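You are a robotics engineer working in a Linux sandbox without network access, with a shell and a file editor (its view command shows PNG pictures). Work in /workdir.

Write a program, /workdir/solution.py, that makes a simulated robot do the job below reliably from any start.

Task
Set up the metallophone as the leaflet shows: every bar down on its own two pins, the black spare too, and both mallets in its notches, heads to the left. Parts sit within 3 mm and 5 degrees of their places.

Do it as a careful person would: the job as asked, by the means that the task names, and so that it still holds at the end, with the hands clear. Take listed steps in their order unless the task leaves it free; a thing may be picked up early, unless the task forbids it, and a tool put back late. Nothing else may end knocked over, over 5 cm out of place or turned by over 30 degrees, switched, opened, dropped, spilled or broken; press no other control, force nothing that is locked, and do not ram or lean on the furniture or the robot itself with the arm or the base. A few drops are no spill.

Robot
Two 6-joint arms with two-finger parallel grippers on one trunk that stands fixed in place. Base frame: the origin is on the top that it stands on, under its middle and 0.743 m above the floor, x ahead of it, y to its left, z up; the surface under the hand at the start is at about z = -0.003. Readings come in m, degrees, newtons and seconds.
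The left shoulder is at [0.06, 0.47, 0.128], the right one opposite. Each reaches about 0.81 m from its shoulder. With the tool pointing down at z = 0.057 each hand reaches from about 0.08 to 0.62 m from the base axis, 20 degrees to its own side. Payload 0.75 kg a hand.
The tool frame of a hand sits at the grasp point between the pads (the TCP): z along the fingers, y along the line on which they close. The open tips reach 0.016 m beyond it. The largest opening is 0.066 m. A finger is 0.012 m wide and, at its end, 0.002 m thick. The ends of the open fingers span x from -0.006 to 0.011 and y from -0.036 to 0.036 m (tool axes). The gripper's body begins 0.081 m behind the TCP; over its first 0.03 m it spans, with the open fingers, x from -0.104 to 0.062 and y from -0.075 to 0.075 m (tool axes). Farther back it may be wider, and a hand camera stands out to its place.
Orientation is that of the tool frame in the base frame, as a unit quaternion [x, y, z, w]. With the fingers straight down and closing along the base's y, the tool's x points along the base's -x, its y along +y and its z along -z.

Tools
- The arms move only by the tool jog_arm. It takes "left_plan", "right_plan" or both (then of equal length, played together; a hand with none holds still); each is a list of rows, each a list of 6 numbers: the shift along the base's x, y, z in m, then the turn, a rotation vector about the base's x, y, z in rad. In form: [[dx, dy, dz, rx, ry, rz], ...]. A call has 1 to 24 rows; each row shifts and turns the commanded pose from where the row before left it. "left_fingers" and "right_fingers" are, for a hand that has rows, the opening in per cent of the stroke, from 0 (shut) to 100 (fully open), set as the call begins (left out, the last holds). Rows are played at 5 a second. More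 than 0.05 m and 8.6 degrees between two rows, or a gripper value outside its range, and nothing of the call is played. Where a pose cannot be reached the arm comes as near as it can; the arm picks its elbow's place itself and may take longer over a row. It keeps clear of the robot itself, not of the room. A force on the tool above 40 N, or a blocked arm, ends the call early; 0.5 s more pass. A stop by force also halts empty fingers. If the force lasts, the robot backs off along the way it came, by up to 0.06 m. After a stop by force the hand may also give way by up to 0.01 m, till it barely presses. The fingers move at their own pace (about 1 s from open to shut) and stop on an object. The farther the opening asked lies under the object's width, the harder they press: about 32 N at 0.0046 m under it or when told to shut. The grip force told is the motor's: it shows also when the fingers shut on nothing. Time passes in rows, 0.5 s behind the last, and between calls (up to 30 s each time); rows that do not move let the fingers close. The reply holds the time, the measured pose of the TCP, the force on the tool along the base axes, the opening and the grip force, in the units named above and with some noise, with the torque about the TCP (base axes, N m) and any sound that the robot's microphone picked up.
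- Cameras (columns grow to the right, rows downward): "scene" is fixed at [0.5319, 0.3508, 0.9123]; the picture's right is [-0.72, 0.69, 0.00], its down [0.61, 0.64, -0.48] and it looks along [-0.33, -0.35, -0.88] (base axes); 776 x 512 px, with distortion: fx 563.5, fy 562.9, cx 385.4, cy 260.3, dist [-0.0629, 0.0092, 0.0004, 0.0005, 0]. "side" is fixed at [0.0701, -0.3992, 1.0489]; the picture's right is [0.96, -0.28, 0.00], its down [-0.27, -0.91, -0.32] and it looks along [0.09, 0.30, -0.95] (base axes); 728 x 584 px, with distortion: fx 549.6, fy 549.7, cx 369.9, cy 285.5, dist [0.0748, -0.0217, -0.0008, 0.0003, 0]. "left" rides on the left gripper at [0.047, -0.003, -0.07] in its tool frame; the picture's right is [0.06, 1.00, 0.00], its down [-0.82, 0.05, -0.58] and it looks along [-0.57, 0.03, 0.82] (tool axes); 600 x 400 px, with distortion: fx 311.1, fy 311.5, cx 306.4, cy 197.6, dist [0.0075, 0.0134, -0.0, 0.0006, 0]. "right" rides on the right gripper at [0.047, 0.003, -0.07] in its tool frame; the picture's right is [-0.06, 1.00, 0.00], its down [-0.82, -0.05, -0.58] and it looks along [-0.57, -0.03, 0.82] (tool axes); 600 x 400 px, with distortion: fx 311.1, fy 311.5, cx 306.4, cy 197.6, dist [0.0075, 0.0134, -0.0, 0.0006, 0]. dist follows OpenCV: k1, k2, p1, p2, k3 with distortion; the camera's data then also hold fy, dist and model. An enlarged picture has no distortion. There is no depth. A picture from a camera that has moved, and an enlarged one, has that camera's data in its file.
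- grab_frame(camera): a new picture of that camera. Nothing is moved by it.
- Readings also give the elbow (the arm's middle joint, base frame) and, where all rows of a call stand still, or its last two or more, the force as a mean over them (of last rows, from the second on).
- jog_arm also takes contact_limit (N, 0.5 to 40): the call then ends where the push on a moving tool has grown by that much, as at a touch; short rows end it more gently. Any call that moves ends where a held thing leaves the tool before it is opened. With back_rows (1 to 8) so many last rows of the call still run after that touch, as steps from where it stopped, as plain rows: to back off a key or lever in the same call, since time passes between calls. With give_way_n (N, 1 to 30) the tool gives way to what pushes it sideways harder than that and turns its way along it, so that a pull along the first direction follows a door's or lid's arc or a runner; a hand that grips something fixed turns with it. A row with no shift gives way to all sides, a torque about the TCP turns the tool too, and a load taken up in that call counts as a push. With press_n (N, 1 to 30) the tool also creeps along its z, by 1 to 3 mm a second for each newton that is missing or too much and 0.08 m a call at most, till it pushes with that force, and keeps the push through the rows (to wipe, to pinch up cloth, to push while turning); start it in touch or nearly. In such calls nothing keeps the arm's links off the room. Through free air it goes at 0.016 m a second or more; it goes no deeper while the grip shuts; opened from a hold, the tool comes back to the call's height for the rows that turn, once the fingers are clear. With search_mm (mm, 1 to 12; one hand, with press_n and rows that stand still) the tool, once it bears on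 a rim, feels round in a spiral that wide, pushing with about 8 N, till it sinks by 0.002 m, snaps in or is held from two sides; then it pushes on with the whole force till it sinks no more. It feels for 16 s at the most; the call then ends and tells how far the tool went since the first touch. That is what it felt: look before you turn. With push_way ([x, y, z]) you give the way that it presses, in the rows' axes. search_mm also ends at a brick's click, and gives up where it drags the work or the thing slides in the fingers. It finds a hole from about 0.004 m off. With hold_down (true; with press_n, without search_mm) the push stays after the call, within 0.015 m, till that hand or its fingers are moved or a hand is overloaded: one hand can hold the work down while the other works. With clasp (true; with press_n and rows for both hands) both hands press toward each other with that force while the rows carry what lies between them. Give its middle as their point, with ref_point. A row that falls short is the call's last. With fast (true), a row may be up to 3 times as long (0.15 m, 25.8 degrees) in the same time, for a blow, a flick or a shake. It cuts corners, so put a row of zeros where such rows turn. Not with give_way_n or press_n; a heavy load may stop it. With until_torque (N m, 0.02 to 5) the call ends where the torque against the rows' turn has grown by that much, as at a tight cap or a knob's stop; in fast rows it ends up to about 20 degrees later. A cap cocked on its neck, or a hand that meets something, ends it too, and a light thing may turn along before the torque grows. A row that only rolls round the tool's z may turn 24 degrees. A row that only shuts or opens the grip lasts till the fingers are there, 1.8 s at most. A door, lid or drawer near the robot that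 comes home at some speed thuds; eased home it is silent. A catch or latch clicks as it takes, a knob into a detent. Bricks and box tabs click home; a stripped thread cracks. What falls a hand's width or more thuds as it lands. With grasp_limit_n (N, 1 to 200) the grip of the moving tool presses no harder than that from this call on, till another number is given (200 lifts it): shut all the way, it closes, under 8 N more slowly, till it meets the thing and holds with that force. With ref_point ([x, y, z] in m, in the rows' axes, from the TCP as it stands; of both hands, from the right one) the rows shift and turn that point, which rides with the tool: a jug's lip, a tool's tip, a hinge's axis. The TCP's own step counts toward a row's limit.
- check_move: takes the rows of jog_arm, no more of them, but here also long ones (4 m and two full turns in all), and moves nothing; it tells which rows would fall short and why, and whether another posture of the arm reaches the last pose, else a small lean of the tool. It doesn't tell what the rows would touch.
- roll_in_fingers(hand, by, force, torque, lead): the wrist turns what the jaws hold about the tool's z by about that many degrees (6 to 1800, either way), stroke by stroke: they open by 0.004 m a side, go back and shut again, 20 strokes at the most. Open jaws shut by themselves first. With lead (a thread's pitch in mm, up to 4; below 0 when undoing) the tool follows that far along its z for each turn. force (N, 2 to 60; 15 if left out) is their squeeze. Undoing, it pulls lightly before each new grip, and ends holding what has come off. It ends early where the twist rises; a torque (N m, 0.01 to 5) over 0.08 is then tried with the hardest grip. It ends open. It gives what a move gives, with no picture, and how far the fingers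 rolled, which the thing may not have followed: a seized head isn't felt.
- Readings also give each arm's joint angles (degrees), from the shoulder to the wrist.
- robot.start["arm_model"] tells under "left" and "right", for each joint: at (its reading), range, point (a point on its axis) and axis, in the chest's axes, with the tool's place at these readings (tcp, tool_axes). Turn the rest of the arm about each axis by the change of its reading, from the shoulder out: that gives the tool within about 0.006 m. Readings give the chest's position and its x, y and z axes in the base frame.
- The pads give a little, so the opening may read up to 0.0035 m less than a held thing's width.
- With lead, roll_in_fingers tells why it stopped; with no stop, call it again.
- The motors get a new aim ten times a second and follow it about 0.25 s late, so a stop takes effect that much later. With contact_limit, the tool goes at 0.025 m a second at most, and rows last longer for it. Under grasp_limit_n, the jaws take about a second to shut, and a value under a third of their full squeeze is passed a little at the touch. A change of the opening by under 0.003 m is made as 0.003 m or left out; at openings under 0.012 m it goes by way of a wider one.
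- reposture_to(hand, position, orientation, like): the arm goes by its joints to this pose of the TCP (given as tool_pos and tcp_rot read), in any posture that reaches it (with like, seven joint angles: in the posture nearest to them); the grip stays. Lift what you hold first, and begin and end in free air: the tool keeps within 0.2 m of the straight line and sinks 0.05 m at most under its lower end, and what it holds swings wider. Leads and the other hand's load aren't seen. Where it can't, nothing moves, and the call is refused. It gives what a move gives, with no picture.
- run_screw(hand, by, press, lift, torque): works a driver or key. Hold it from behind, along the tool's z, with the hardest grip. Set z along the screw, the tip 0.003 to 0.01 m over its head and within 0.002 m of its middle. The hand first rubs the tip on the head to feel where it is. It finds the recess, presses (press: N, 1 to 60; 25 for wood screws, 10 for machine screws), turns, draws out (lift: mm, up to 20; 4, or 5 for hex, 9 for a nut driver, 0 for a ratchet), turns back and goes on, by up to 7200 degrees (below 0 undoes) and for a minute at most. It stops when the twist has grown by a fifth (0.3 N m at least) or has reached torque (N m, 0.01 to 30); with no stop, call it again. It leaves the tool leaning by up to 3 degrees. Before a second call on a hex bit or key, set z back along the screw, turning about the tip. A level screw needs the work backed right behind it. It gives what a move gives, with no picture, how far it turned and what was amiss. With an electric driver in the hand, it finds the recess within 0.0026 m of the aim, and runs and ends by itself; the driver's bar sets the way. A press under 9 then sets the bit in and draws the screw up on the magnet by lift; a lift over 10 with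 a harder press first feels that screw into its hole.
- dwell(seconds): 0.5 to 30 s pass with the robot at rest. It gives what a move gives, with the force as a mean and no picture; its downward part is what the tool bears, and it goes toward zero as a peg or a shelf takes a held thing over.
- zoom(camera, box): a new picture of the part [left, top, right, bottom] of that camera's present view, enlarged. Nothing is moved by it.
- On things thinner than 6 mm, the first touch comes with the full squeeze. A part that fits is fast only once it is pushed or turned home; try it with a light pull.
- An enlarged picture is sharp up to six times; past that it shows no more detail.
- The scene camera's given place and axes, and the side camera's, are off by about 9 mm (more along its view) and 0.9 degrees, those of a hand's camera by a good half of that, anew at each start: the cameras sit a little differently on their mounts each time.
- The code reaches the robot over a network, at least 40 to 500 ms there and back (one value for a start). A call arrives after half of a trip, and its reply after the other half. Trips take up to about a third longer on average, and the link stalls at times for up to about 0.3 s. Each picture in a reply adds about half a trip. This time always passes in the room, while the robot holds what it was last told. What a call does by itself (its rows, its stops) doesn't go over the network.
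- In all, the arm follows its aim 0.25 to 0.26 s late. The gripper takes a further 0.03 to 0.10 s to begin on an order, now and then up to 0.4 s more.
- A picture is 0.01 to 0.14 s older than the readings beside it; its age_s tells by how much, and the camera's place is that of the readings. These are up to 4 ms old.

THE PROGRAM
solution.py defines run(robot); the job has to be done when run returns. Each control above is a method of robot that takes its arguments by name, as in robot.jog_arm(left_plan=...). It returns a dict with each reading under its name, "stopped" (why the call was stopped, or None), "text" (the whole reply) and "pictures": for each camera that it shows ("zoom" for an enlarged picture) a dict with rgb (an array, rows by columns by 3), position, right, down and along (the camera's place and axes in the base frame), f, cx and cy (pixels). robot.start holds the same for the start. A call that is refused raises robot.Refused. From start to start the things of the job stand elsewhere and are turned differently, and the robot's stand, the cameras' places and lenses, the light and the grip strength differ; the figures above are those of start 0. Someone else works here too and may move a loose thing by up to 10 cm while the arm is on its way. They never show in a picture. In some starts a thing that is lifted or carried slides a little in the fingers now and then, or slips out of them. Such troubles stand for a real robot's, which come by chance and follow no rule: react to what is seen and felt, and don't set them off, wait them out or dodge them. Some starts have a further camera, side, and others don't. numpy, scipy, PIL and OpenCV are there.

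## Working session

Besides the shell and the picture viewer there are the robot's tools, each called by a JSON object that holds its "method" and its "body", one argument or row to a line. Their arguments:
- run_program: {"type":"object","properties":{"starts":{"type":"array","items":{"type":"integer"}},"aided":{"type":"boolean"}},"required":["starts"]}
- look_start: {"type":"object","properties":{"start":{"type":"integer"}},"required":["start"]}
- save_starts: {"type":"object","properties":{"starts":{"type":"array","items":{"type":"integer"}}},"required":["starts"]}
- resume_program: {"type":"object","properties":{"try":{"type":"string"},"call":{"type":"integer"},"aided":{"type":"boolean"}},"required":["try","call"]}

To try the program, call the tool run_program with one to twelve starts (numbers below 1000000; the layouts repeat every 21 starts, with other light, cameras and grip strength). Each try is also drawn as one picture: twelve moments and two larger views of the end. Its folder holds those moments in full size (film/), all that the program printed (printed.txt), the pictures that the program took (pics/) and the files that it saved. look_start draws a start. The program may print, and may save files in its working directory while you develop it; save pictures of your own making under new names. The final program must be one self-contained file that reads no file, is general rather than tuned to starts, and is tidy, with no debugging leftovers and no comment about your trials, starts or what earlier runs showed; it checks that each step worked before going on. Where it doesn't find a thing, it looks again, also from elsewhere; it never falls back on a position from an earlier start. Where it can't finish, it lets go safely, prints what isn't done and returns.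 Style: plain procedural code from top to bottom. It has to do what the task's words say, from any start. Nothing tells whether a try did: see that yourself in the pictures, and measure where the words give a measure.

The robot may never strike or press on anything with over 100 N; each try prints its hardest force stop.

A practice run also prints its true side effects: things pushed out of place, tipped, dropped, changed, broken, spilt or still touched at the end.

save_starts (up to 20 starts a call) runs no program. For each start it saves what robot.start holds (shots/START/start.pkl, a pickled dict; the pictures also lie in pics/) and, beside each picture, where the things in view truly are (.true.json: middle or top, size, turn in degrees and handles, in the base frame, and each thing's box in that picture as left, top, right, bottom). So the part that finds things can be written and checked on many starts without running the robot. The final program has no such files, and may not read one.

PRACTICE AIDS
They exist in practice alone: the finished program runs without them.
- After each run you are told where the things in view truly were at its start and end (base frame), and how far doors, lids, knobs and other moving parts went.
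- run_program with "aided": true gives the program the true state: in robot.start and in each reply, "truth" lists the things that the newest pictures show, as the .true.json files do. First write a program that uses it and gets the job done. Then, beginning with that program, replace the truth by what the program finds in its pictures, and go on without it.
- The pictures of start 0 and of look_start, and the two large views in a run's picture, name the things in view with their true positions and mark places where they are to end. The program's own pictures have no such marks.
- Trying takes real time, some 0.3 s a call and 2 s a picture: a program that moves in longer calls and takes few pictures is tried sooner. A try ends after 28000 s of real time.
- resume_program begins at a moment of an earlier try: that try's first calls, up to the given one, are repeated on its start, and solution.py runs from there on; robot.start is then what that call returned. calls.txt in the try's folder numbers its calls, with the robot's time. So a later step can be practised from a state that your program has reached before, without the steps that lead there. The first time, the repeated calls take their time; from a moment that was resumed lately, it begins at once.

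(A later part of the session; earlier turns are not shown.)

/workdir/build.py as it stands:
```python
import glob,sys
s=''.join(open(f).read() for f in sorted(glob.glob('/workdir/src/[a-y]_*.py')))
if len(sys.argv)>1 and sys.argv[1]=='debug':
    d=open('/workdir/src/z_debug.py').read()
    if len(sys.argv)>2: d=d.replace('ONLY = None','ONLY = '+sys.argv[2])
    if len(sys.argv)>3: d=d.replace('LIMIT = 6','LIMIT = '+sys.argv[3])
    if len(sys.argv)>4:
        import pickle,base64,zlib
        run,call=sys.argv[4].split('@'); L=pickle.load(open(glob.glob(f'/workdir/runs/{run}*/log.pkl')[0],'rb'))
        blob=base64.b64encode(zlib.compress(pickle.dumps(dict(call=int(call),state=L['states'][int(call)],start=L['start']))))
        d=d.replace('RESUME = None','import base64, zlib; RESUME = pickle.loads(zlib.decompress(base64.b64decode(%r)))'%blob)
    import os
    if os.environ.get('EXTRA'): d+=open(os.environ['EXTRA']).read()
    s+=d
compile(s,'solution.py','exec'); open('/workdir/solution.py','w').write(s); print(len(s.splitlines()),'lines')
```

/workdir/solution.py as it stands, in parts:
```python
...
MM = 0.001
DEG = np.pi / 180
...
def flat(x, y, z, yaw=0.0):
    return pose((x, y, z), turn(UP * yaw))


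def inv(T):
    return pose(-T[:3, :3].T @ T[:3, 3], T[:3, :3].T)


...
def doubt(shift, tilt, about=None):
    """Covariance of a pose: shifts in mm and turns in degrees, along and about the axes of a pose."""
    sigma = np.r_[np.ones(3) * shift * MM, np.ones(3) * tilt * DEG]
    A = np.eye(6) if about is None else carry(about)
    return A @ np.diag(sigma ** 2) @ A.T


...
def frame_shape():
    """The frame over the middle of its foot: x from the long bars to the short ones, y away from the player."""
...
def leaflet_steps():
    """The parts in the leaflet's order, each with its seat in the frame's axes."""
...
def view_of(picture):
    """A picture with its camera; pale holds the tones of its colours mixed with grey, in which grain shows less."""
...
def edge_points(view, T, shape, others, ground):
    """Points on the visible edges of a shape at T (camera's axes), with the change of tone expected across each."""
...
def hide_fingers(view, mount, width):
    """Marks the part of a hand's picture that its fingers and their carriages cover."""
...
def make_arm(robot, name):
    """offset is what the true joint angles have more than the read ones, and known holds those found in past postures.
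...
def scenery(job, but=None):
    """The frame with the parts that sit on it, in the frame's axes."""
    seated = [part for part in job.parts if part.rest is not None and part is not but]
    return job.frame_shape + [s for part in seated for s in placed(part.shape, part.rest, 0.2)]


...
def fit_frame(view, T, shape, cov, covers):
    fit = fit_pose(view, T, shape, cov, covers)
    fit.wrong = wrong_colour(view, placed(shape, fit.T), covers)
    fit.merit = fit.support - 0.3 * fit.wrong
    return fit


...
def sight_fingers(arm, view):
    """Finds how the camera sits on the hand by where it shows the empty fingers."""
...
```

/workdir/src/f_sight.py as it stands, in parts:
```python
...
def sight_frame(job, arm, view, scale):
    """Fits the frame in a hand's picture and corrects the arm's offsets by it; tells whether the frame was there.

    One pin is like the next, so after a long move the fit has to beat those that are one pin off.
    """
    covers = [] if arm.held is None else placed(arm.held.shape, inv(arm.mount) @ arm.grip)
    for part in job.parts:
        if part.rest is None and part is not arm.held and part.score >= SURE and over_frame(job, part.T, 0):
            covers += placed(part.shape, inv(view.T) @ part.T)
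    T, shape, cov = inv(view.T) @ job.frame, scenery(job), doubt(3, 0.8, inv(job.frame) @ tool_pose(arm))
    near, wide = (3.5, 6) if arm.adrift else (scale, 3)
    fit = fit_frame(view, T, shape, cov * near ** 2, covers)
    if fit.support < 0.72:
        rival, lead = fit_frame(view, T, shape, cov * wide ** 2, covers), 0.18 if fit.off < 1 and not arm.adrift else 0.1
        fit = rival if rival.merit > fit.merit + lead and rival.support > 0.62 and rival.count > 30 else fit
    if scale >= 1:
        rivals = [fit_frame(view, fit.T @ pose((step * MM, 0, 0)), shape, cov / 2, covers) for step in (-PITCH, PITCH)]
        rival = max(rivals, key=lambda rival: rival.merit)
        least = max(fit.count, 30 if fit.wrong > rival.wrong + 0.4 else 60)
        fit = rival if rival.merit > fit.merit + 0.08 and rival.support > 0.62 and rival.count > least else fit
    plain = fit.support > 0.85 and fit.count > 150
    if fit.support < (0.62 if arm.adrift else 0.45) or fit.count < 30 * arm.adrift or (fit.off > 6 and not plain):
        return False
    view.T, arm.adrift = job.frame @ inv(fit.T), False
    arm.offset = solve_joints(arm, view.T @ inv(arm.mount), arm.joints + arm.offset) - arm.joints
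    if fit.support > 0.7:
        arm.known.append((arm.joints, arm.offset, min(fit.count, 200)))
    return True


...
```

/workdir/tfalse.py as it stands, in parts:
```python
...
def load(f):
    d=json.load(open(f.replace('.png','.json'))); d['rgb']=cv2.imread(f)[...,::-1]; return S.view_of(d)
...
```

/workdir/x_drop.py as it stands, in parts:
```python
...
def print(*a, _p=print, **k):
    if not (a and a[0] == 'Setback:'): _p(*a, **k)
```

```bash
cd /workdir && for f in fit_frame fit_pose scenery frame_shape view_of look hide_fingers sight_load make_arm doubt placed leaflet_steps; do sed -n "/^def $f(/,/^def /p" solution.py | head -n -2; done; ls runs/051_start141/pics | grep -E "^5[4-6]"; cat runs/051_start141/pics/565_right.json
```

```text
def fit_frame(view, T, shape, cov, covers):
    fit = fit_pose(view, T, shape, cov, covers)
    fit.wrong = wrong_colour(view, placed(shape, fit.T), covers)
    fit.merit = fit.support - 0.3 * fit.wrong
    return fit

def fit_pose(view, T0, shape, cov, others=(), ground='table'):
    """Fits a shape expected at T0 (camera's axes) with covariance cov (its own axes) to the edges in a picture.

    A second search keeps the long edges where the first one has put them and looks for the small features alone.
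    """
    def edges_at(T):
        return edge_points(view, T, shape, others, ground)

    first = refine_pose(view, search_pose(view, T0, cov, edges_at(T0), 5.0), T0, cov, edges_at)
    if first.count < 8:
        return first
    held = first.lines.T @ first.lines / max(len(first.lines), 1) / 0.8 ** 2
    left = np.linalg.inv(held + np.linalg.inv(cov))
    T = T0 @ twist(left @ held @ twist_of(inv(T0) @ first.T))
    edges = edges_at(T)
    second = refine_pose(view, search_pose(view, T, left * 1.5, some_of(edges, ~edges.long), 2.4), T0, cov, edges_at)
    return max(first, second, key=merit_of)

def scenery(job, but=None):
    """The frame with the parts that sit on it, in the frame's axes."""
    seated = [part for part in job.parts if part.rest is not None and part is not but]
    return job.frame_shape + [s for part in seated for s in placed(part.shape, part.rest, 0.2)]

def frame_shape():
    """The frame over the middle of its foot: x from the long bars to the short ones, y away from the player."""
    parts = [block(0, 0, 189.7, 117.7, 0, BOARD, 'wood', 0.4)]
    for side in (-1, 1):
        y, slant = BAR_LINE + side * NODE * (LONGEST - 6 * SHORTER), -side * NODE * SHORTER / PITCH
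        parts += [block(0, y, 180, 6, BOARD, FELT - 2.7, 'wood', 0, slant),
                  block(0, y, 180, 4.85, FELT - 2.7, FELT, 'felt', 1, slant),
                  block(side * 176, BAR_LINE, 5, 36.7 - side * 11.7, BOARD, 38, 'wood', 0)]
        for x in PITCH * np.arange(-6, 7):
            parts += pin_shape(x, y + slant * x, FELT)
        x, y, top = np.add(SPARE_SEAT, (side * NODE * SPARE_LENGTH, 0, 0))
        parts += [block(x, y, 5.7, 9.7, BOARD, top, 'felt', 0.7)] + pin_shape(x, y, top)
    for x in NOTCH_BLOCKS:
        parts.append(block(x, NOTCH_LINE, 4.85, 28.25, BOARD, NOTCH_FLOOR, 'wood', 0.5))
        for y, half in ((0, 11.25), (-24.2, 4.05), (24.2, 4.05)):
            parts.append(block(x, NOTCH_LINE + y, 4.85, half, NOTCH_FLOOR, NOTCH_TOP, 'wood', 0.5))
    return parts

def view_of(picture):
    """A picture with its camera; pale holds the tones of its colours mixed with grey, in which grain shows less."""
    R = Rotation.from_matrix(np.array([picture['right'], picture['down'], picture['along']]).T).as_matrix()
    rgb = np.asarray(picture['rgb'], np.float32)
    return SimpleNamespace(T=pose(picture['position'], R), rgb=rgb, tone=tone(rgb), pale=tone(rgb @ PALER),
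                           f=np.array([picture['f'], picture.get('fy', picture['f'])]),
                           centre=np.array([picture['cx'], picture['cy']]),
                           dist=np.array(picture.get('dist', np.zeros(5))), size=np.array(rgb.shape[1::-1]),
                           hidden=np.zeros(rgb.shape[:2], np.uint8))

def look(arm):
    """A picture from the hand, placed where the camera is believed to be."""
    view = view_of(arm.robot.grab_frame(camera=arm.name)['pictures'][arm.name])
    arm.joints = solve_joints(arm, view.T @ inv(arm.told_mount), arm.joints)
    view.T = tool_pose(arm) @ arm.mount
    hide_fingers(view, arm.mount, arm.width if arm.held is None else arm.held.width - MM)
    return view


# ---------------------------------------------------------------- finding the things in a picture

HUES = {'red': 3, 'orange': 24, 'yellow': 47, 'green': 120, 'teal': 183, 'blue': 224, 'purple': 268}
TABLE = np.array([[-0.15, -0.68], [0.78, 0.68]])

def hide_fingers(view, mount, width):
    """Marks the part of a hand's picture that its fingers and their carriages cover."""
    view.hidden[:] = 0
    for side in (-1, 1):
        outer, inner = FINGER[1] + 2.2 * (FINGER[0] - FINGER[1]), FINGER[3] + 1.8 * (FINGER[4] - FINGER[3])
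        finger = np.vstack([outer, FINGER[1:4], inner])
        carriage = np.array([(x, y, z) for x, z in ((27, -41), (0, -55), (22, -55), (0, -80)) for y in (8, 60)]) * MM
        for points in (finger, carriage):
            pixels = project(view, moved(inv(mount), (points + (0, width / 2, 0)) * (1, side, 1)))
            cv2.fillConvexPoly(view.hidden, cv2.convexHull(np.round(pixels).astype(np.int32)), 1)
    view.hidden = cv2.dilate(view.hidden, np.ones((9, 9), np.uint8))


# ---------------------------------------------------------------- the arms

STROKE, TIP = 0.066, np.array([0.0025, 0.0, 0.016])
SHOULDER, LINK, WRIST, FOLDED, REACH, ELBOW_ROOM = 0.103, 0.303, 0.2, 0.172, 0.592, 0.028
DOWN = np.diag([-1.0, 1.0, -1.0])
TRAVEL, MIDDLE = 0.088, 0.3
POSTS = [(15, 0.32, 0.25, 24), (35, 0.22, 0.25, 28), (78, 0.24, 0.25, 28), (52, 0.41, 0.25, 18)]


class Setback(Exception):
    """A step didn't work out; the job goes on from what is then seen."""

def sight_load(job, arm, view, scale):
    """Measures how the held part sits in the fingers; it may have slid or tipped."""
    tool, fits = view.T @ inv(arm.mount), []
    for wide in (scale, 3, 8):
        shift, tilt = (0.7, 2.5 * wide, min(1.2 * wide, 4)), (3 * wide, max(0.15 * wide ** 2, 0.3), 0.7)
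        fits.append(fit_part(job, view, arm.held, tool @ arm.grip, shift, tilt))
        if fits[-1].found and fits[-1].support > 0.86:
            break
    fit = max(fits, key=lambda fit: fit.found + fit.support + 0.05 * (fit is fits[0]))
    if not fit.found:
        raise Setback('the %s is not seen in the fingers' % arm.held.name)
    arm.grip = inv(tool) @ fit.T

def make_arm(robot, name):
    """offset is what the true joint angles have more than the read ones, and known holds those found in past postures.

    side is where each joint is in its play.
    """
    model, start = robot.start['arm_model'][name], robot.start
    live = [k for k, (low, high) in enumerate(model['range']) if high > low]
    chest = pose(start['chest position'], np.array(start['chest axes']).T)
    home = pose(model['tcp'], Rotation.from_matrix(np.array(model['tool_axes']).T).as_matrix())
    arm = SimpleNamespace(robot=robot, name=name, live=live, zero=np.radians(model['at'])[live], home=chest @ home,
                          limits=np.radians(model['range'])[live], points=moved(chest, model['point'])[live],
                          axes=unit(np.array(model['axis'])[live] @ chest[:3, :3].T), offset=np.zeros(6),
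                          side=np.zeros(6), held=None, grip=None, move=None, parked=False, adrift=True, finger_fits=[],
                          known=[], posts=list(POSTS))
    note_readings(arm, start)
    arm.mount = arm.told_mount = inv(tool_pose(arm)) @ view_of(start['pictures'][name]).T
    return arm

def doubt(shift, tilt, about=None):
    """Covariance of a pose: shifts in mm and turns in degrees, along and about the axes of a pose."""
    sigma = np.r_[np.ones(3) * shift * MM, np.ones(3) * tilt * DEG]
    A = np.eye(6) if about is None else carry(about)
    return A @ np.diag(sigma ** 2) @ A.T


# ---------------------------------------------------------------- shapes of the things (sizes in mm)

COLOURS = {'red': (175, 35, 38), 'orange': (215, 105, 35), 'yellow': (205, 165, 35), 'green': (45, 125, 50),
           'teal': (35, 135, 135), 'blue': (35, 65, 150), 'purple': (95, 45, 135), 'black': (38, 38, 38),
           'wood': (165, 120, 75), 'felt': (95, 35, 36), 'pin': (24, 24, 24), 'table': (195, 185, 160),
           'shade': (105, 80, 55), 'ball': (30, 70, 150), 'stick': (205, 160, 105)}
GLOSSY = ['red', 'orange', 'yellow', 'green', 'teal', 'blue', 'purple', 'black', 'ball']
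SCALE = list(zip(GLOSSY, 'CDEFGAB'))
PITCH, LONGEST, SHORTER, BAR_LINE = 27.0, 172.0, 6.5, 27.0
BAR_WIDTH, BAR_THICK, HOLE, NODE = 20.0, 5.0, 3.0, 0.276
BOARD, FELT, PIN_HEIGHT = 10.0, 42.7, 15.0
SPARE_SEAT, SPARE_LENGTH = (112.0, 104.0, 22.6), 114.0
NOTCH_BLOCKS, NOTCH_LINE, NOTCH_APART, NOTCH_FLOOR, NOTCH_TOP = (-75.0, 85.0), -88.5, 15.5, 24.0, 31.3
HEAD, STICK, STICK_END, HEAD_SEAT = 10.7, 3.35, 233.0, -110.0
FINGER = np.array([(13.5, 14.4, -13.4), (7.4, 1.9, 16.1), (7.4, 0.2, 16.1), (-2.3, 0.05, 15.8), (-15.8, 3.8, -21.4)]) * MM

def placed(shape, T, trust=1.0):
    return [SimpleNamespace(**{**vars(s), 'c': moved(T, s.c), 'A': T[:3, :3] @ s.A, 'trust': s.trust * trust}) for s in shape]

def leaflet_steps():
    """The parts in the leaflet's order, each with its seat in the frame's axes."""
    parts = [make_bar('spare black bar', 'black', 'F#', SPARE_LENGTH, SPARE_SEAT, -np.pi / 2)]
    for k in range(13):
        colour, letter = SCALE[k % 7]
        name = ('long ' if k < 7 else 'short ') + colour + ' bar'
        parts.append(make_bar(name, colour, letter, LONGEST - k * SHORTER, ((k - 6) * PITCH, BAR_LINE, FELT + 0.3), 0.0))
    return parts + [make_mallet('first mallet', 1), make_mallet('second mallet', -1)]


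# ---------------------------------------------------------------- fitting shapes to a picture

OPPONENT = np.array([[0.2, 0.2, 0.2], [0.707, -0.707, 0.0], [0.408, 0.408, -0.816]], np.float32)
PALER = np.float32(0.58 * np.eye(3) + 0.14)
BOX_EDGES = np.array([np.roll([[[0, 0, 1], [a, 0, 0], [0, b, 0]]], k, axis=2)[0]
                      for k in range(3) for a in (-1, 1) for b in (-1, 1)], float)

543_right.json
543_right.png
546_right.json
546_right.png
550_right.json
550_right.png
552_right.json
552_right.png
554_right.json
554_right.png
561_right.json
561_right.png
563_right.json
563_right.png
565_right.json
565_right.png
569_side.json
569_side.png
{"position": [0.3725, 0.011, 0.1188], "right": [0.9995, 0.0307, -0.0043], "down": [0.0274, -0.81, 0.5858], "along": [0.0145, -0.5856, -0.8105], "f": 311.1, "cx": 306.4, "cy": 197.6, "fy": 311.5, "dist": [0.0075, 0.0134, -0.0, 0.0006, 0], "model": "radial", "age_s": 0.029}
```

```bash
cd /workdir && cat > t141.py <<'E'
import json,glob,cv2,numpy as np,pickle,sys
from types import SimpleNamespace
import importlib.util
spec=importlib.util.spec_from_file_location('S','old/final_049.py'); S=importlib.util.module_from_spec(spec); spec.loader.exec_module(S)
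globals().update({k:v for k,v in vars(S).items() if not k.startswith('__')})
d='runs/051_start141/pics/'
def pic(n):
    p=json.load(open(d+n+'.json')); p['rgb']=cv2.imread(d+n+'.png')[:,:,::-1]; return p
st=pickle.load(open('shots/15/start.pkl','rb'))
robot=SimpleNamespace(start=st)
arm=make_arm(robot,'right')
fs=sorted(f.split('/')[-1][:-4] for f in glob.glob(d+'*right.png'))
for n in ['000_right','612_right','614_right']:
    sight_fingers(arm,view_of(pic(n)))
parts=leaflet_steps()
for p in parts[:-1]: p.rest=p.seat
job=SimpleNamespace(parts=parts,frame=flat(0.269,-0.062,0,97*DEG),frame_shape=frame_shape())
shape=scenery(job); m=parts[-1]
out=[]
for lo,hi in ((561,565),(586,590),(632,636),(657,661),(700,710)):
    corr=np.eye(4); first=True
    for n in [f for f in fs if lo<=int(f[:3])<=hi]:
        v=view_of(pic(n)); raw=v.T.copy(); v.T=raw@corr
        hide_fingers(v,arm.mount,m.width-MM)
        v.hidden[:,298:338]=1
        tool=v.T@inv(arm.mount)
        cov=doubt(3,0.8,inv(job.frame)@tool)
        T=inv(v.T)@job.frame
        fit=fit_frame(v,T,shape,cov*(4 if first else 0.7)**2,[])
        if first: fit=fit_frame(v,fit.T,shape,cov,[])
        v.T=job.frame@inv(fit.T); corr=inv(raw)@v.T; first=False
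        print(n,'support %.2f count %d off %.1f wrong %.2f'%(fit.support,fit.count,fit.off,fit.wrong),np.round((inv(job.frame)@v.T@inv(arm.mount))[:3,3]*1000,1))
        e=edge_points(v,fit.T,shape,[],'table')
        im=np.clip(v.rgb[:,:,::-1]*1.5,0,255).astype(np.uint8).copy()
        if n=='561_right': print(vars(e).keys(),vars(fit).keys())
        for q in e.pixels: cv2.circle(im,(int(q[0]),int(q[1])),1,(0,255,0),-1)
        cv2.putText(im,n+' %.2f'%fit.support,(5,390),0,0.7,(255,255,255),2); out.append(im)
out=out[:6]+out[-3:]
cv2.imwrite('m141b.png',np.vstack([np.hstack(out[k:k+3]) for k in range(0,9,3)]))
E
python3 t141.py; sed -n 335,468p solution.py
```

```text
561_right support 0.58 count 91 off 0.1 wrong 0.10 [  17.6 -100.7  111. ]
dict_keys(['points', 'pixels', 'normal', 'change', 'plain', 'anyhow', 'long', 'owner', 'weight']) dict_keys(['T', 'support', 'count', 'edges', 'good', 'off', 'lines', 'wrong', 'merit'])
563_right support 0.52 count 13 off 1.7 wrong 0.12 [  15.2 -103.1   40.1]
565_right support 0.42 count 13 off 0.9 wrong 0.11 [  14.2 -103.    45.9]
586_right support 0.62 count 95 off 0.1 wrong 0.12 [  10.  -106.   104.3]
588_right support 0.47 count 14 off 1.6 wrong 0.12 [  12.7 -103.4   42.9]
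590_right support 0.45 count 15 off 1.3 wrong 0.19 [  13.7 -102.8   47.1]
632_right support 0.67 count 104 off 0.1 wrong 0.08 [ -10.7 -100.5  109.3]
634_right support 0.57 count 10 off 1.6 wrong 0.00 [  -4.5 -103.3   33.9]
636_right support 0.39 count 8 off 1.8 wrong 0.06 [  -7.2 -103.6   41.3]
657_right support 0.61 count 79 off 0.1 wrong 0.06 [ -13.1 -104.6   97.9]
659_right support 0.45 count 9 off 1.3 wrong 0.05 [  -6.  -103.6   39.1]
661_right support 0.40 count 12 off 1.0 wrong 0.07 [  -7.1 -103.4   43.5]
704_right support 0.66 count 109 off 0.1 wrong 0.01 [ -29.2 -102.4  113.1]
706_right support 0.46 count 10 off 0.2 wrong 0.00 [ -25.9 -106.8   36.1]
708_right support 0.65 count 16 off 0.4 wrong 0.00 [ -26.4 -104.3   43.9]
710_right support 0.53 count 10 off 1.2 wrong 0.00 [ -29.  -103.9   30.4]
def edge_points(view, T, shape, others, ground):
    """Points on the visible edges of a shape at T (camera's axes), with the change of tone expected across each."""
    solids = placed(shape, T) + list(others)
    rows = []
    for k, s in enumerate(solids[:len(shape)]):
        if s.trust > 0 and not (s.kind == 'hole' and s.A[:, 2] @ s.c > 0):
            edges = outline(s)
            rows.append(np.c_[edges + (np.full(len(edges[0]), k),)])
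    rows = np.concatenate(rows)
    start, end = rows[:, 0:3], rows[:, 3:6]
    span = norm(end - start) * view.f[0] / np.maximum((start[:, 2] + end[:, 2]) / 2, 0.06) / 5
    count = np.clip(np.round(span), 1, 150).astype(int)
    index = np.repeat(np.arange(len(rows)), count)
    share = (np.arange(len(index)) - np.repeat(np.cumsum(count) - count, count) + 0.5) / count[index]
    points = start[index] + share[:, None] * (end - start)[index]
    pixels = project(view, points)
    keep = in_sight(view, pixels) & (points[:, 2] > 0.02)
    points, pixels, index = points[keep], pixels[keep], index[keep]
    along, out, crease, owner = unit(end - start)[index], rows[index, 6:9], rows[index, 9] > 0, rows[index, 10].astype(int)
    tangent = project(view, points + along * MM) - pixels
    normal = unit(tangent[:, ::-1] * [1, -1])
    normal *= np.sign(np.sum(normal * (project(view, points + out * MM) - pixels), 1) + 1e-12)[:, None]
    step = np.c_[normal * points[:, 2:] / view.f * 1.5, np.zeros(len(points))]
    is_hole = np.array([s.kind == 'hole' for s in solids])[owner]
    skip = np.where(is_hole, np.where(np.array([s.kind == 'box' for s in solids])[owner - 1], owner - 1, owner - 2), owner)
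    _, inner = first_hit(solids, points - step, skip)
    behind, outer = first_hit(solids, points + step, skip)
    tones = tone([COLOURS[s.colour] for s in solids] + [COLOURS[ground]])
    change = tones[behind] - tones[owner]
    free = is_hole | np.array([s.colour == 'stick' for s in solids])[owner]
    glossy = np.array([s.colour in GLOSSY for s in solids])[owner]
    plain = ~free & (crease | (norm(change) < 0.05))
    weight = np.array([s.trust for s in solids])[owner] * np.clip(span / count, 0.2, 1)[index]
    slack = 1 - 1.5 * MM / norm(points)
    keep = (inner > slack) & (outer > 1 - 4 * MM / norm(points)) & (norm(tangent) > 0.15 * view.f[0] * MM / points[:, 2])
    keep &= ~plain | (np.array([s.colour == 'wood' for s in solids])[owner])
    change[plain] = [1, 0, 0]
    return SimpleNamespace(points=points[keep], pixels=pixels[keep], normal=normal[keep], change=unit(change[keep]),
                           plain=plain[keep], anyhow=np.float32(np.where(free, 0.8, 0.5 * glossy)[keep]),
                           long=norm(end - start)[index][keep] > 0.05, owner=owner[keep],
                           weight=(weight * np.where(plain, 0.4, 1))[keep])


def some_of(edges, chosen):
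    return SimpleNamespace(**{key: value[chosen] for key, value in vars(edges).items()})


def agreement(steps, edges):
    """How well tone steps (points, ..., 3) match those expected; a crease may step either way, some edges anyhow."""
    shape = (-1,) + (1,) * (steps.ndim - 2)
    size, along = norm(steps), dot(steps, edges.change.reshape(shape + (3,)))
    along = np.where(edges.plain.reshape(shape), np.abs(along), np.maximum(along, 0))
    return np.maximum(edges.anyhow.reshape(shape) * size, along * along / (size + 1e-6))


def find_edges(view, edges, reach):
    """For each edge point: how far along its normal the matching edge lies in the picture, and how clear it is.

    Tones tell which edge it is; the plain pixel values tell where, since blur doesn't shift their steepest place.
    """
    offsets = np.arange(-reach - 2, reach + 2.01, 0.5)
    line = edges.pixels[:, None] + offsets[:, None] * edges.normal[:, None]
    side = edges.normal[:, None, ::-1] * [1, -1]
    profile = sum(sample(view.rgb, line + k * side) for k in (-1.5, -0.5, 0.5, 1.5)) / 4
    profile = (profile[:, :-2] + profile[:, 1:-1] + profile[:, 2:]) / 3
    steps = tone(profile[:, 4:]) - tone(profile[:, :-4])
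    match, offsets = agreement(steps, edges), offsets[3:-3]
    steep = match * norm(profile[:, 4:] - profile[:, :-4]) / (norm(steps) + 1e-6)
    peak = (steep[:, 1:-1] >= steep[:, 2:]) & (steep[:, 1:-1] > steep[:, :-2])
    merit = peak * np.sqrt(match[:, 1:-1]) * np.exp(-0.5 * (offsets[1:-1] / reach) ** 2)
    at, row = merit.argmax(1) + 1, np.arange(len(match))
    before, top, after = steep[row, at - 1], steep[row, at], steep[row, at + 1]
    fine = np.clip(0.25 * (before - after) / np.minimum(before - 2 * top + after, -1e-9), -0.25, 0.25)
    return offsets[at] + fine, np.clip((match[row, at] - 0.015) / 0.06, 0, 1) * (merit.max(1) > 0)


def edge_slopes(view, T, edges):
    """How far each edge point goes along its normal (pixels) for a twist of the shape in its own axes."""
    x, y, z = edges.points.T
    n = edges.normal * view.f
    pull = np.c_[n[:, 0] / z, n[:, 1] / z, -(n[:, 0] * x + n[:, 1] * y) / z ** 2] @ T[:3, :3]
    return np.c_[pull, np.cross(moved(inv(T), edges.points), pull)]


def search_pose(view, T, cov, edges, widest):
    """Tries many poses around T, narrowing in on the one at which the picture supports these edges best."""
    if len(edges.points) < 8:
        return T
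    random = np.random.default_rng(0)
    edges = some_of(edges, random.permutation(len(edges.points))[:260])
    local = moved(inv(T), edges.points)
    pivot = pose(local.mean(0))
    prior = carry(inv(pivot)) @ cov @ carry(inv(pivot)).T
    slopes, local, stiff = edge_slopes(view, T @ pivot, edges), local - local.mean(0), np.linalg.inv(prior)
    trials = random.multivariate_normal(np.zeros(6), prior * 1.5, min(900000 // len(local), 9000))
    trials[0] = 0
    blur = np.clip(np.sqrt(np.mean(np.sum(slopes @ prior * slopes, 1))) / 4, 1.2, widest)
    while True:
        soft = cv2.GaussianBlur(view.tone, (0, 0), blur * 0.7)
        R = T[:3, :3] @ turn(trials[:, 3:])
        points = (local @ R.reshape(-1, 3).T).reshape(len(local), -1, 3) + moved(T @ pivot, trials[:, :3])
        pixels, step = project(view, np.float32(points)), np.float32(edges.normal[:, None] * blur)
        match = agreement(sample(soft, pixels + step) - sample(soft, pixels - step), edges)
        match = np.where(in_sight(view, pixels, 0), match / (match + 0.1), 0.15)
        score = edges.weight @ match / edges.weight.sum() - 0.002 * np.sum(trials @ stiff * trials, 1)
        best = trials[np.argsort(-score)[:30]]
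        if blur < 1.2:
            return T @ pivot @ twist(best[0]) @ inv(pivot)
        blur *= 0.7
        near = np.linalg.inv(slopes.T @ slopes / len(slopes) / (1.5 * blur) ** 2 + stiff * 4)
        trials = np.r_[best, np.repeat(best, 30, 0) + random.multivariate_normal(np.zeros(6), near, 900)]


def refine_pose(view, T, T0, cov, edges_at):
    """Draws a shape from T onto the nearest edges. support is the share of them that show, off the way from T0 in sigmas."""
    stiff = np.linalg.inv(cov)
    for reach in (4.0, 3.0, 2.0, 2.0):
        edges = edges_at(T)
        if len(edges.points) < 8:
            return SimpleNamespace(T=T0, support=0.0, count=0, off=0.0)
        gap, clear = find_edges(view, edges, reach)
        slopes, so_far, d = edge_slopes(view, T, edges), twist_of(inv(T0) @ T), np.zeros(6)
        for _ in range(4):
            weight = edges.weight * clear / (1 + ((gap - slopes @ d) / (0.3 * reach)) ** 2) ** 2
            d = np.linalg.solve((slopes.T * weight) @ slopes + stiff, (slopes.T * weight) @ gap - stiff @ so_far)
        T = T @ twist(d)
    good, firm, so_far = clear * (np.abs(gap - slopes @ d) < 1.2), edges.weight * ~edges.plain, twist_of(inv(T0) @ T)
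    return SimpleNamespace(T=T, support=firm @ good / (firm.sum() + 1e-9), count=firm @ good, edges=edges, good=good,
                           off=np.sqrt(so_far @ stiff @ so_far), lines=slopes[edges.long])


def merit_of(fit):
    return fit.support - 0.002 * fit.off ** 2
```

View /workdir/m141b.png

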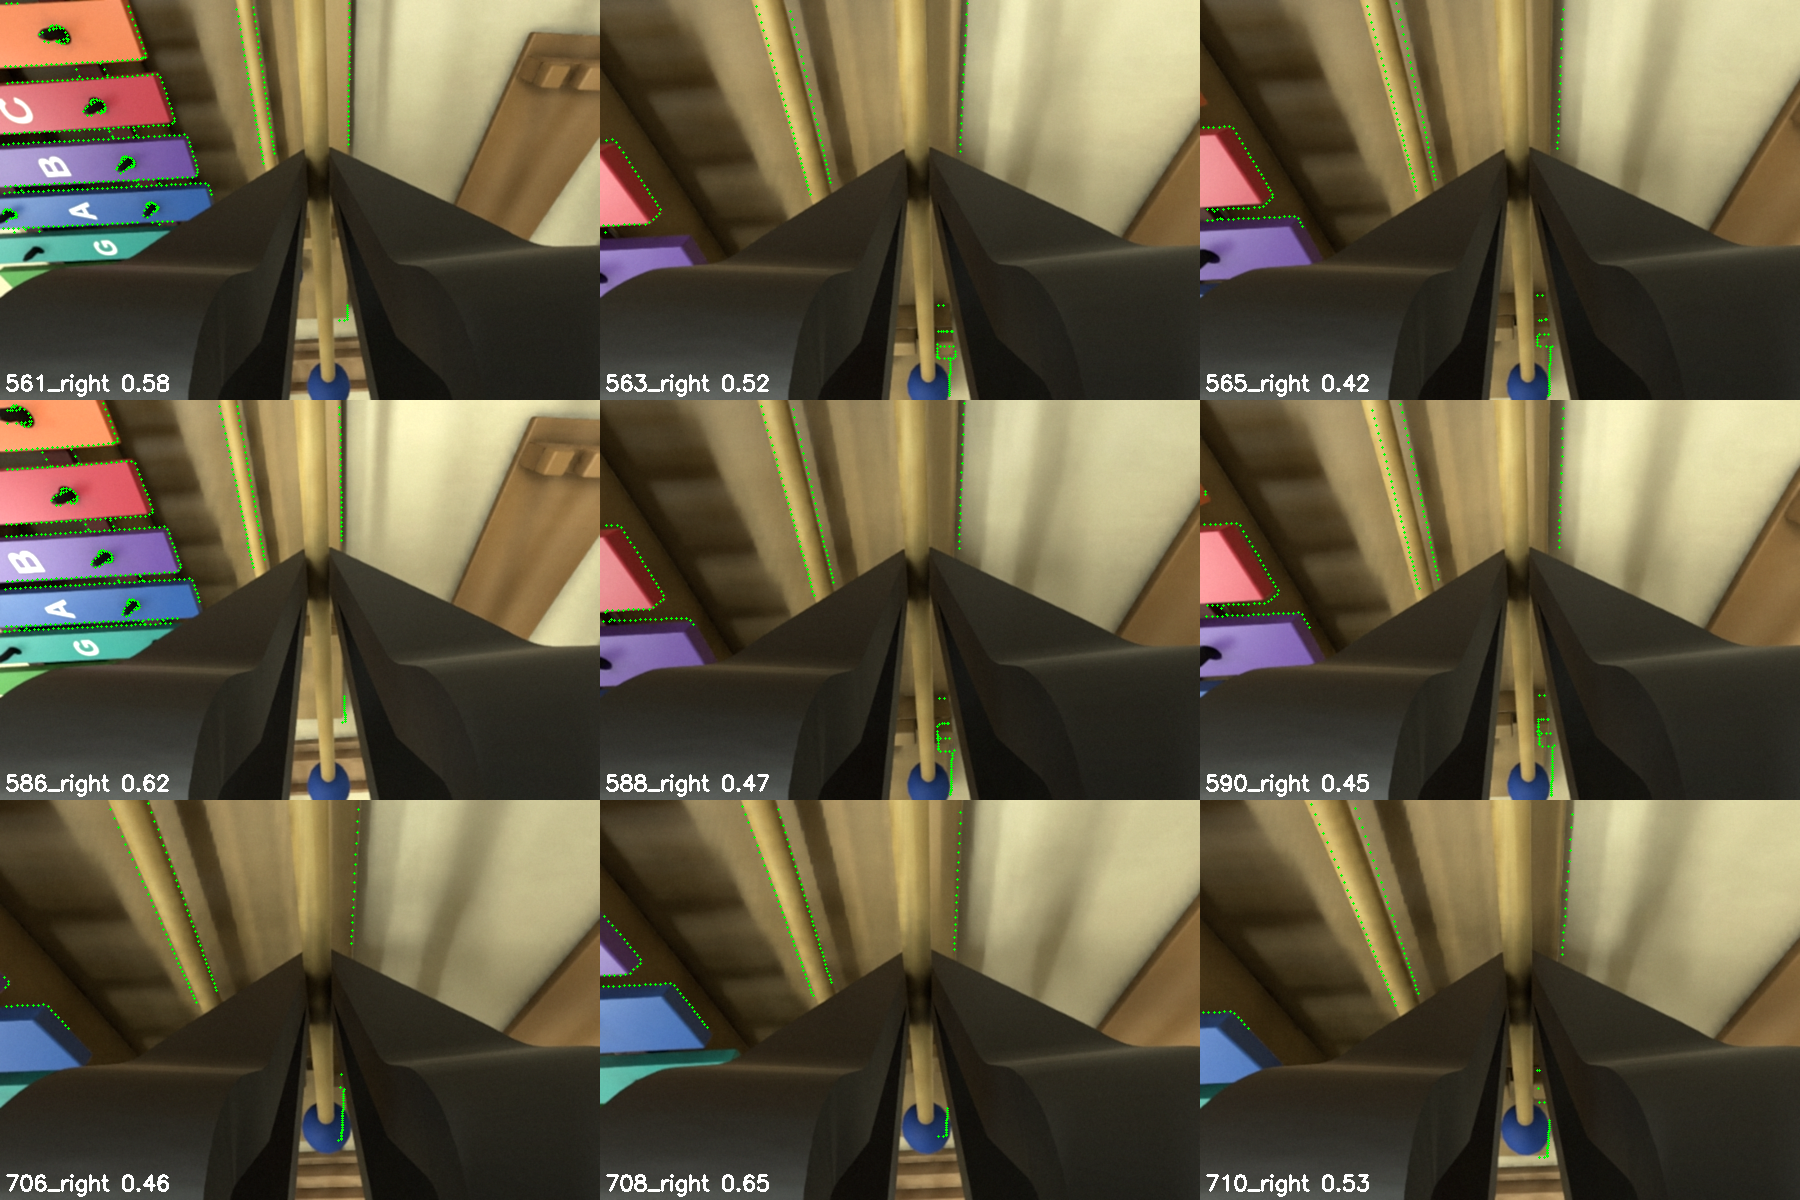

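```bash
cd /workdir && python3 - <<'E'
p='src/f_sight.py'; s=open(p).read()
a='''    plain = fit.support > 0.85 and fit.count > 150
    if fit.support < (0.62 if arm.adrift else 0.45) or fit.count < 30 * arm.adrift or (fit.off > 6 and not plain):
'''
b='''    plain, scant = fit.support > 0.85 and fit.count > 150, scale < 1 and fit.count < 25 and fit.off < 3
    needed = 0.62 if arm.adrift else 0.33 if scant else 0.45
    if fit.support < needed or fit.count < 30 * arm.adrift or (fit.off > 6 and not plain):
'''
assert s.count(a)==1; s=s.replace(a,b)
a='''    One pin is like the next, so after a long move the fit has to beat those that are one pin off.
'''
assert s.count(a)==1
s=s.replace(a,a+'''    Close above the board few edges show, so less is asked there of a fit that lies where it is expected.
''')
open(p,'w').write(s)
E
python3 build.py && diff old/final_049.py solution.py; cp solution.py old/final_052.py; cp -r src old/src_v16; cat tr.sh
```

```text
2128 lines
1112a1113
>     Close above the board few edges show, so less is asked there of a fit that lies where it is expected.
1129,1130c1130,1132
<     plain = fit.support > 0.85 and fit.count > 150
<     if fit.support < (0.62 if arm.adrift else 0.45) or fit.count < 30 * arm.adrift or (fit.off > 6 and not plain):
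---
>     plain, scant = fit.support > 0.85 and fit.count > 150, scale < 1 and fit.count < 25 and fit.off < 3
>     needed = 0.62 if arm.adrift else 0.33 if scant else 0.45
>     if fit.support < needed or fit.count < 30 * arm.adrift or (fit.off > 6 and not plain):
#!/bin/bash
awk -v a=$2 -v b=$3 '$1>=a && $1<=b' /workdir/runs/${1%%:*}_start$( [[ $1 == *:* ]] && echo ${1##*:} || echo '*' )/trace.txt | grep -v -E "${HIDE:-grip \[}" | sed 's/  */ /g' | cut -c1-${4:-150}
```

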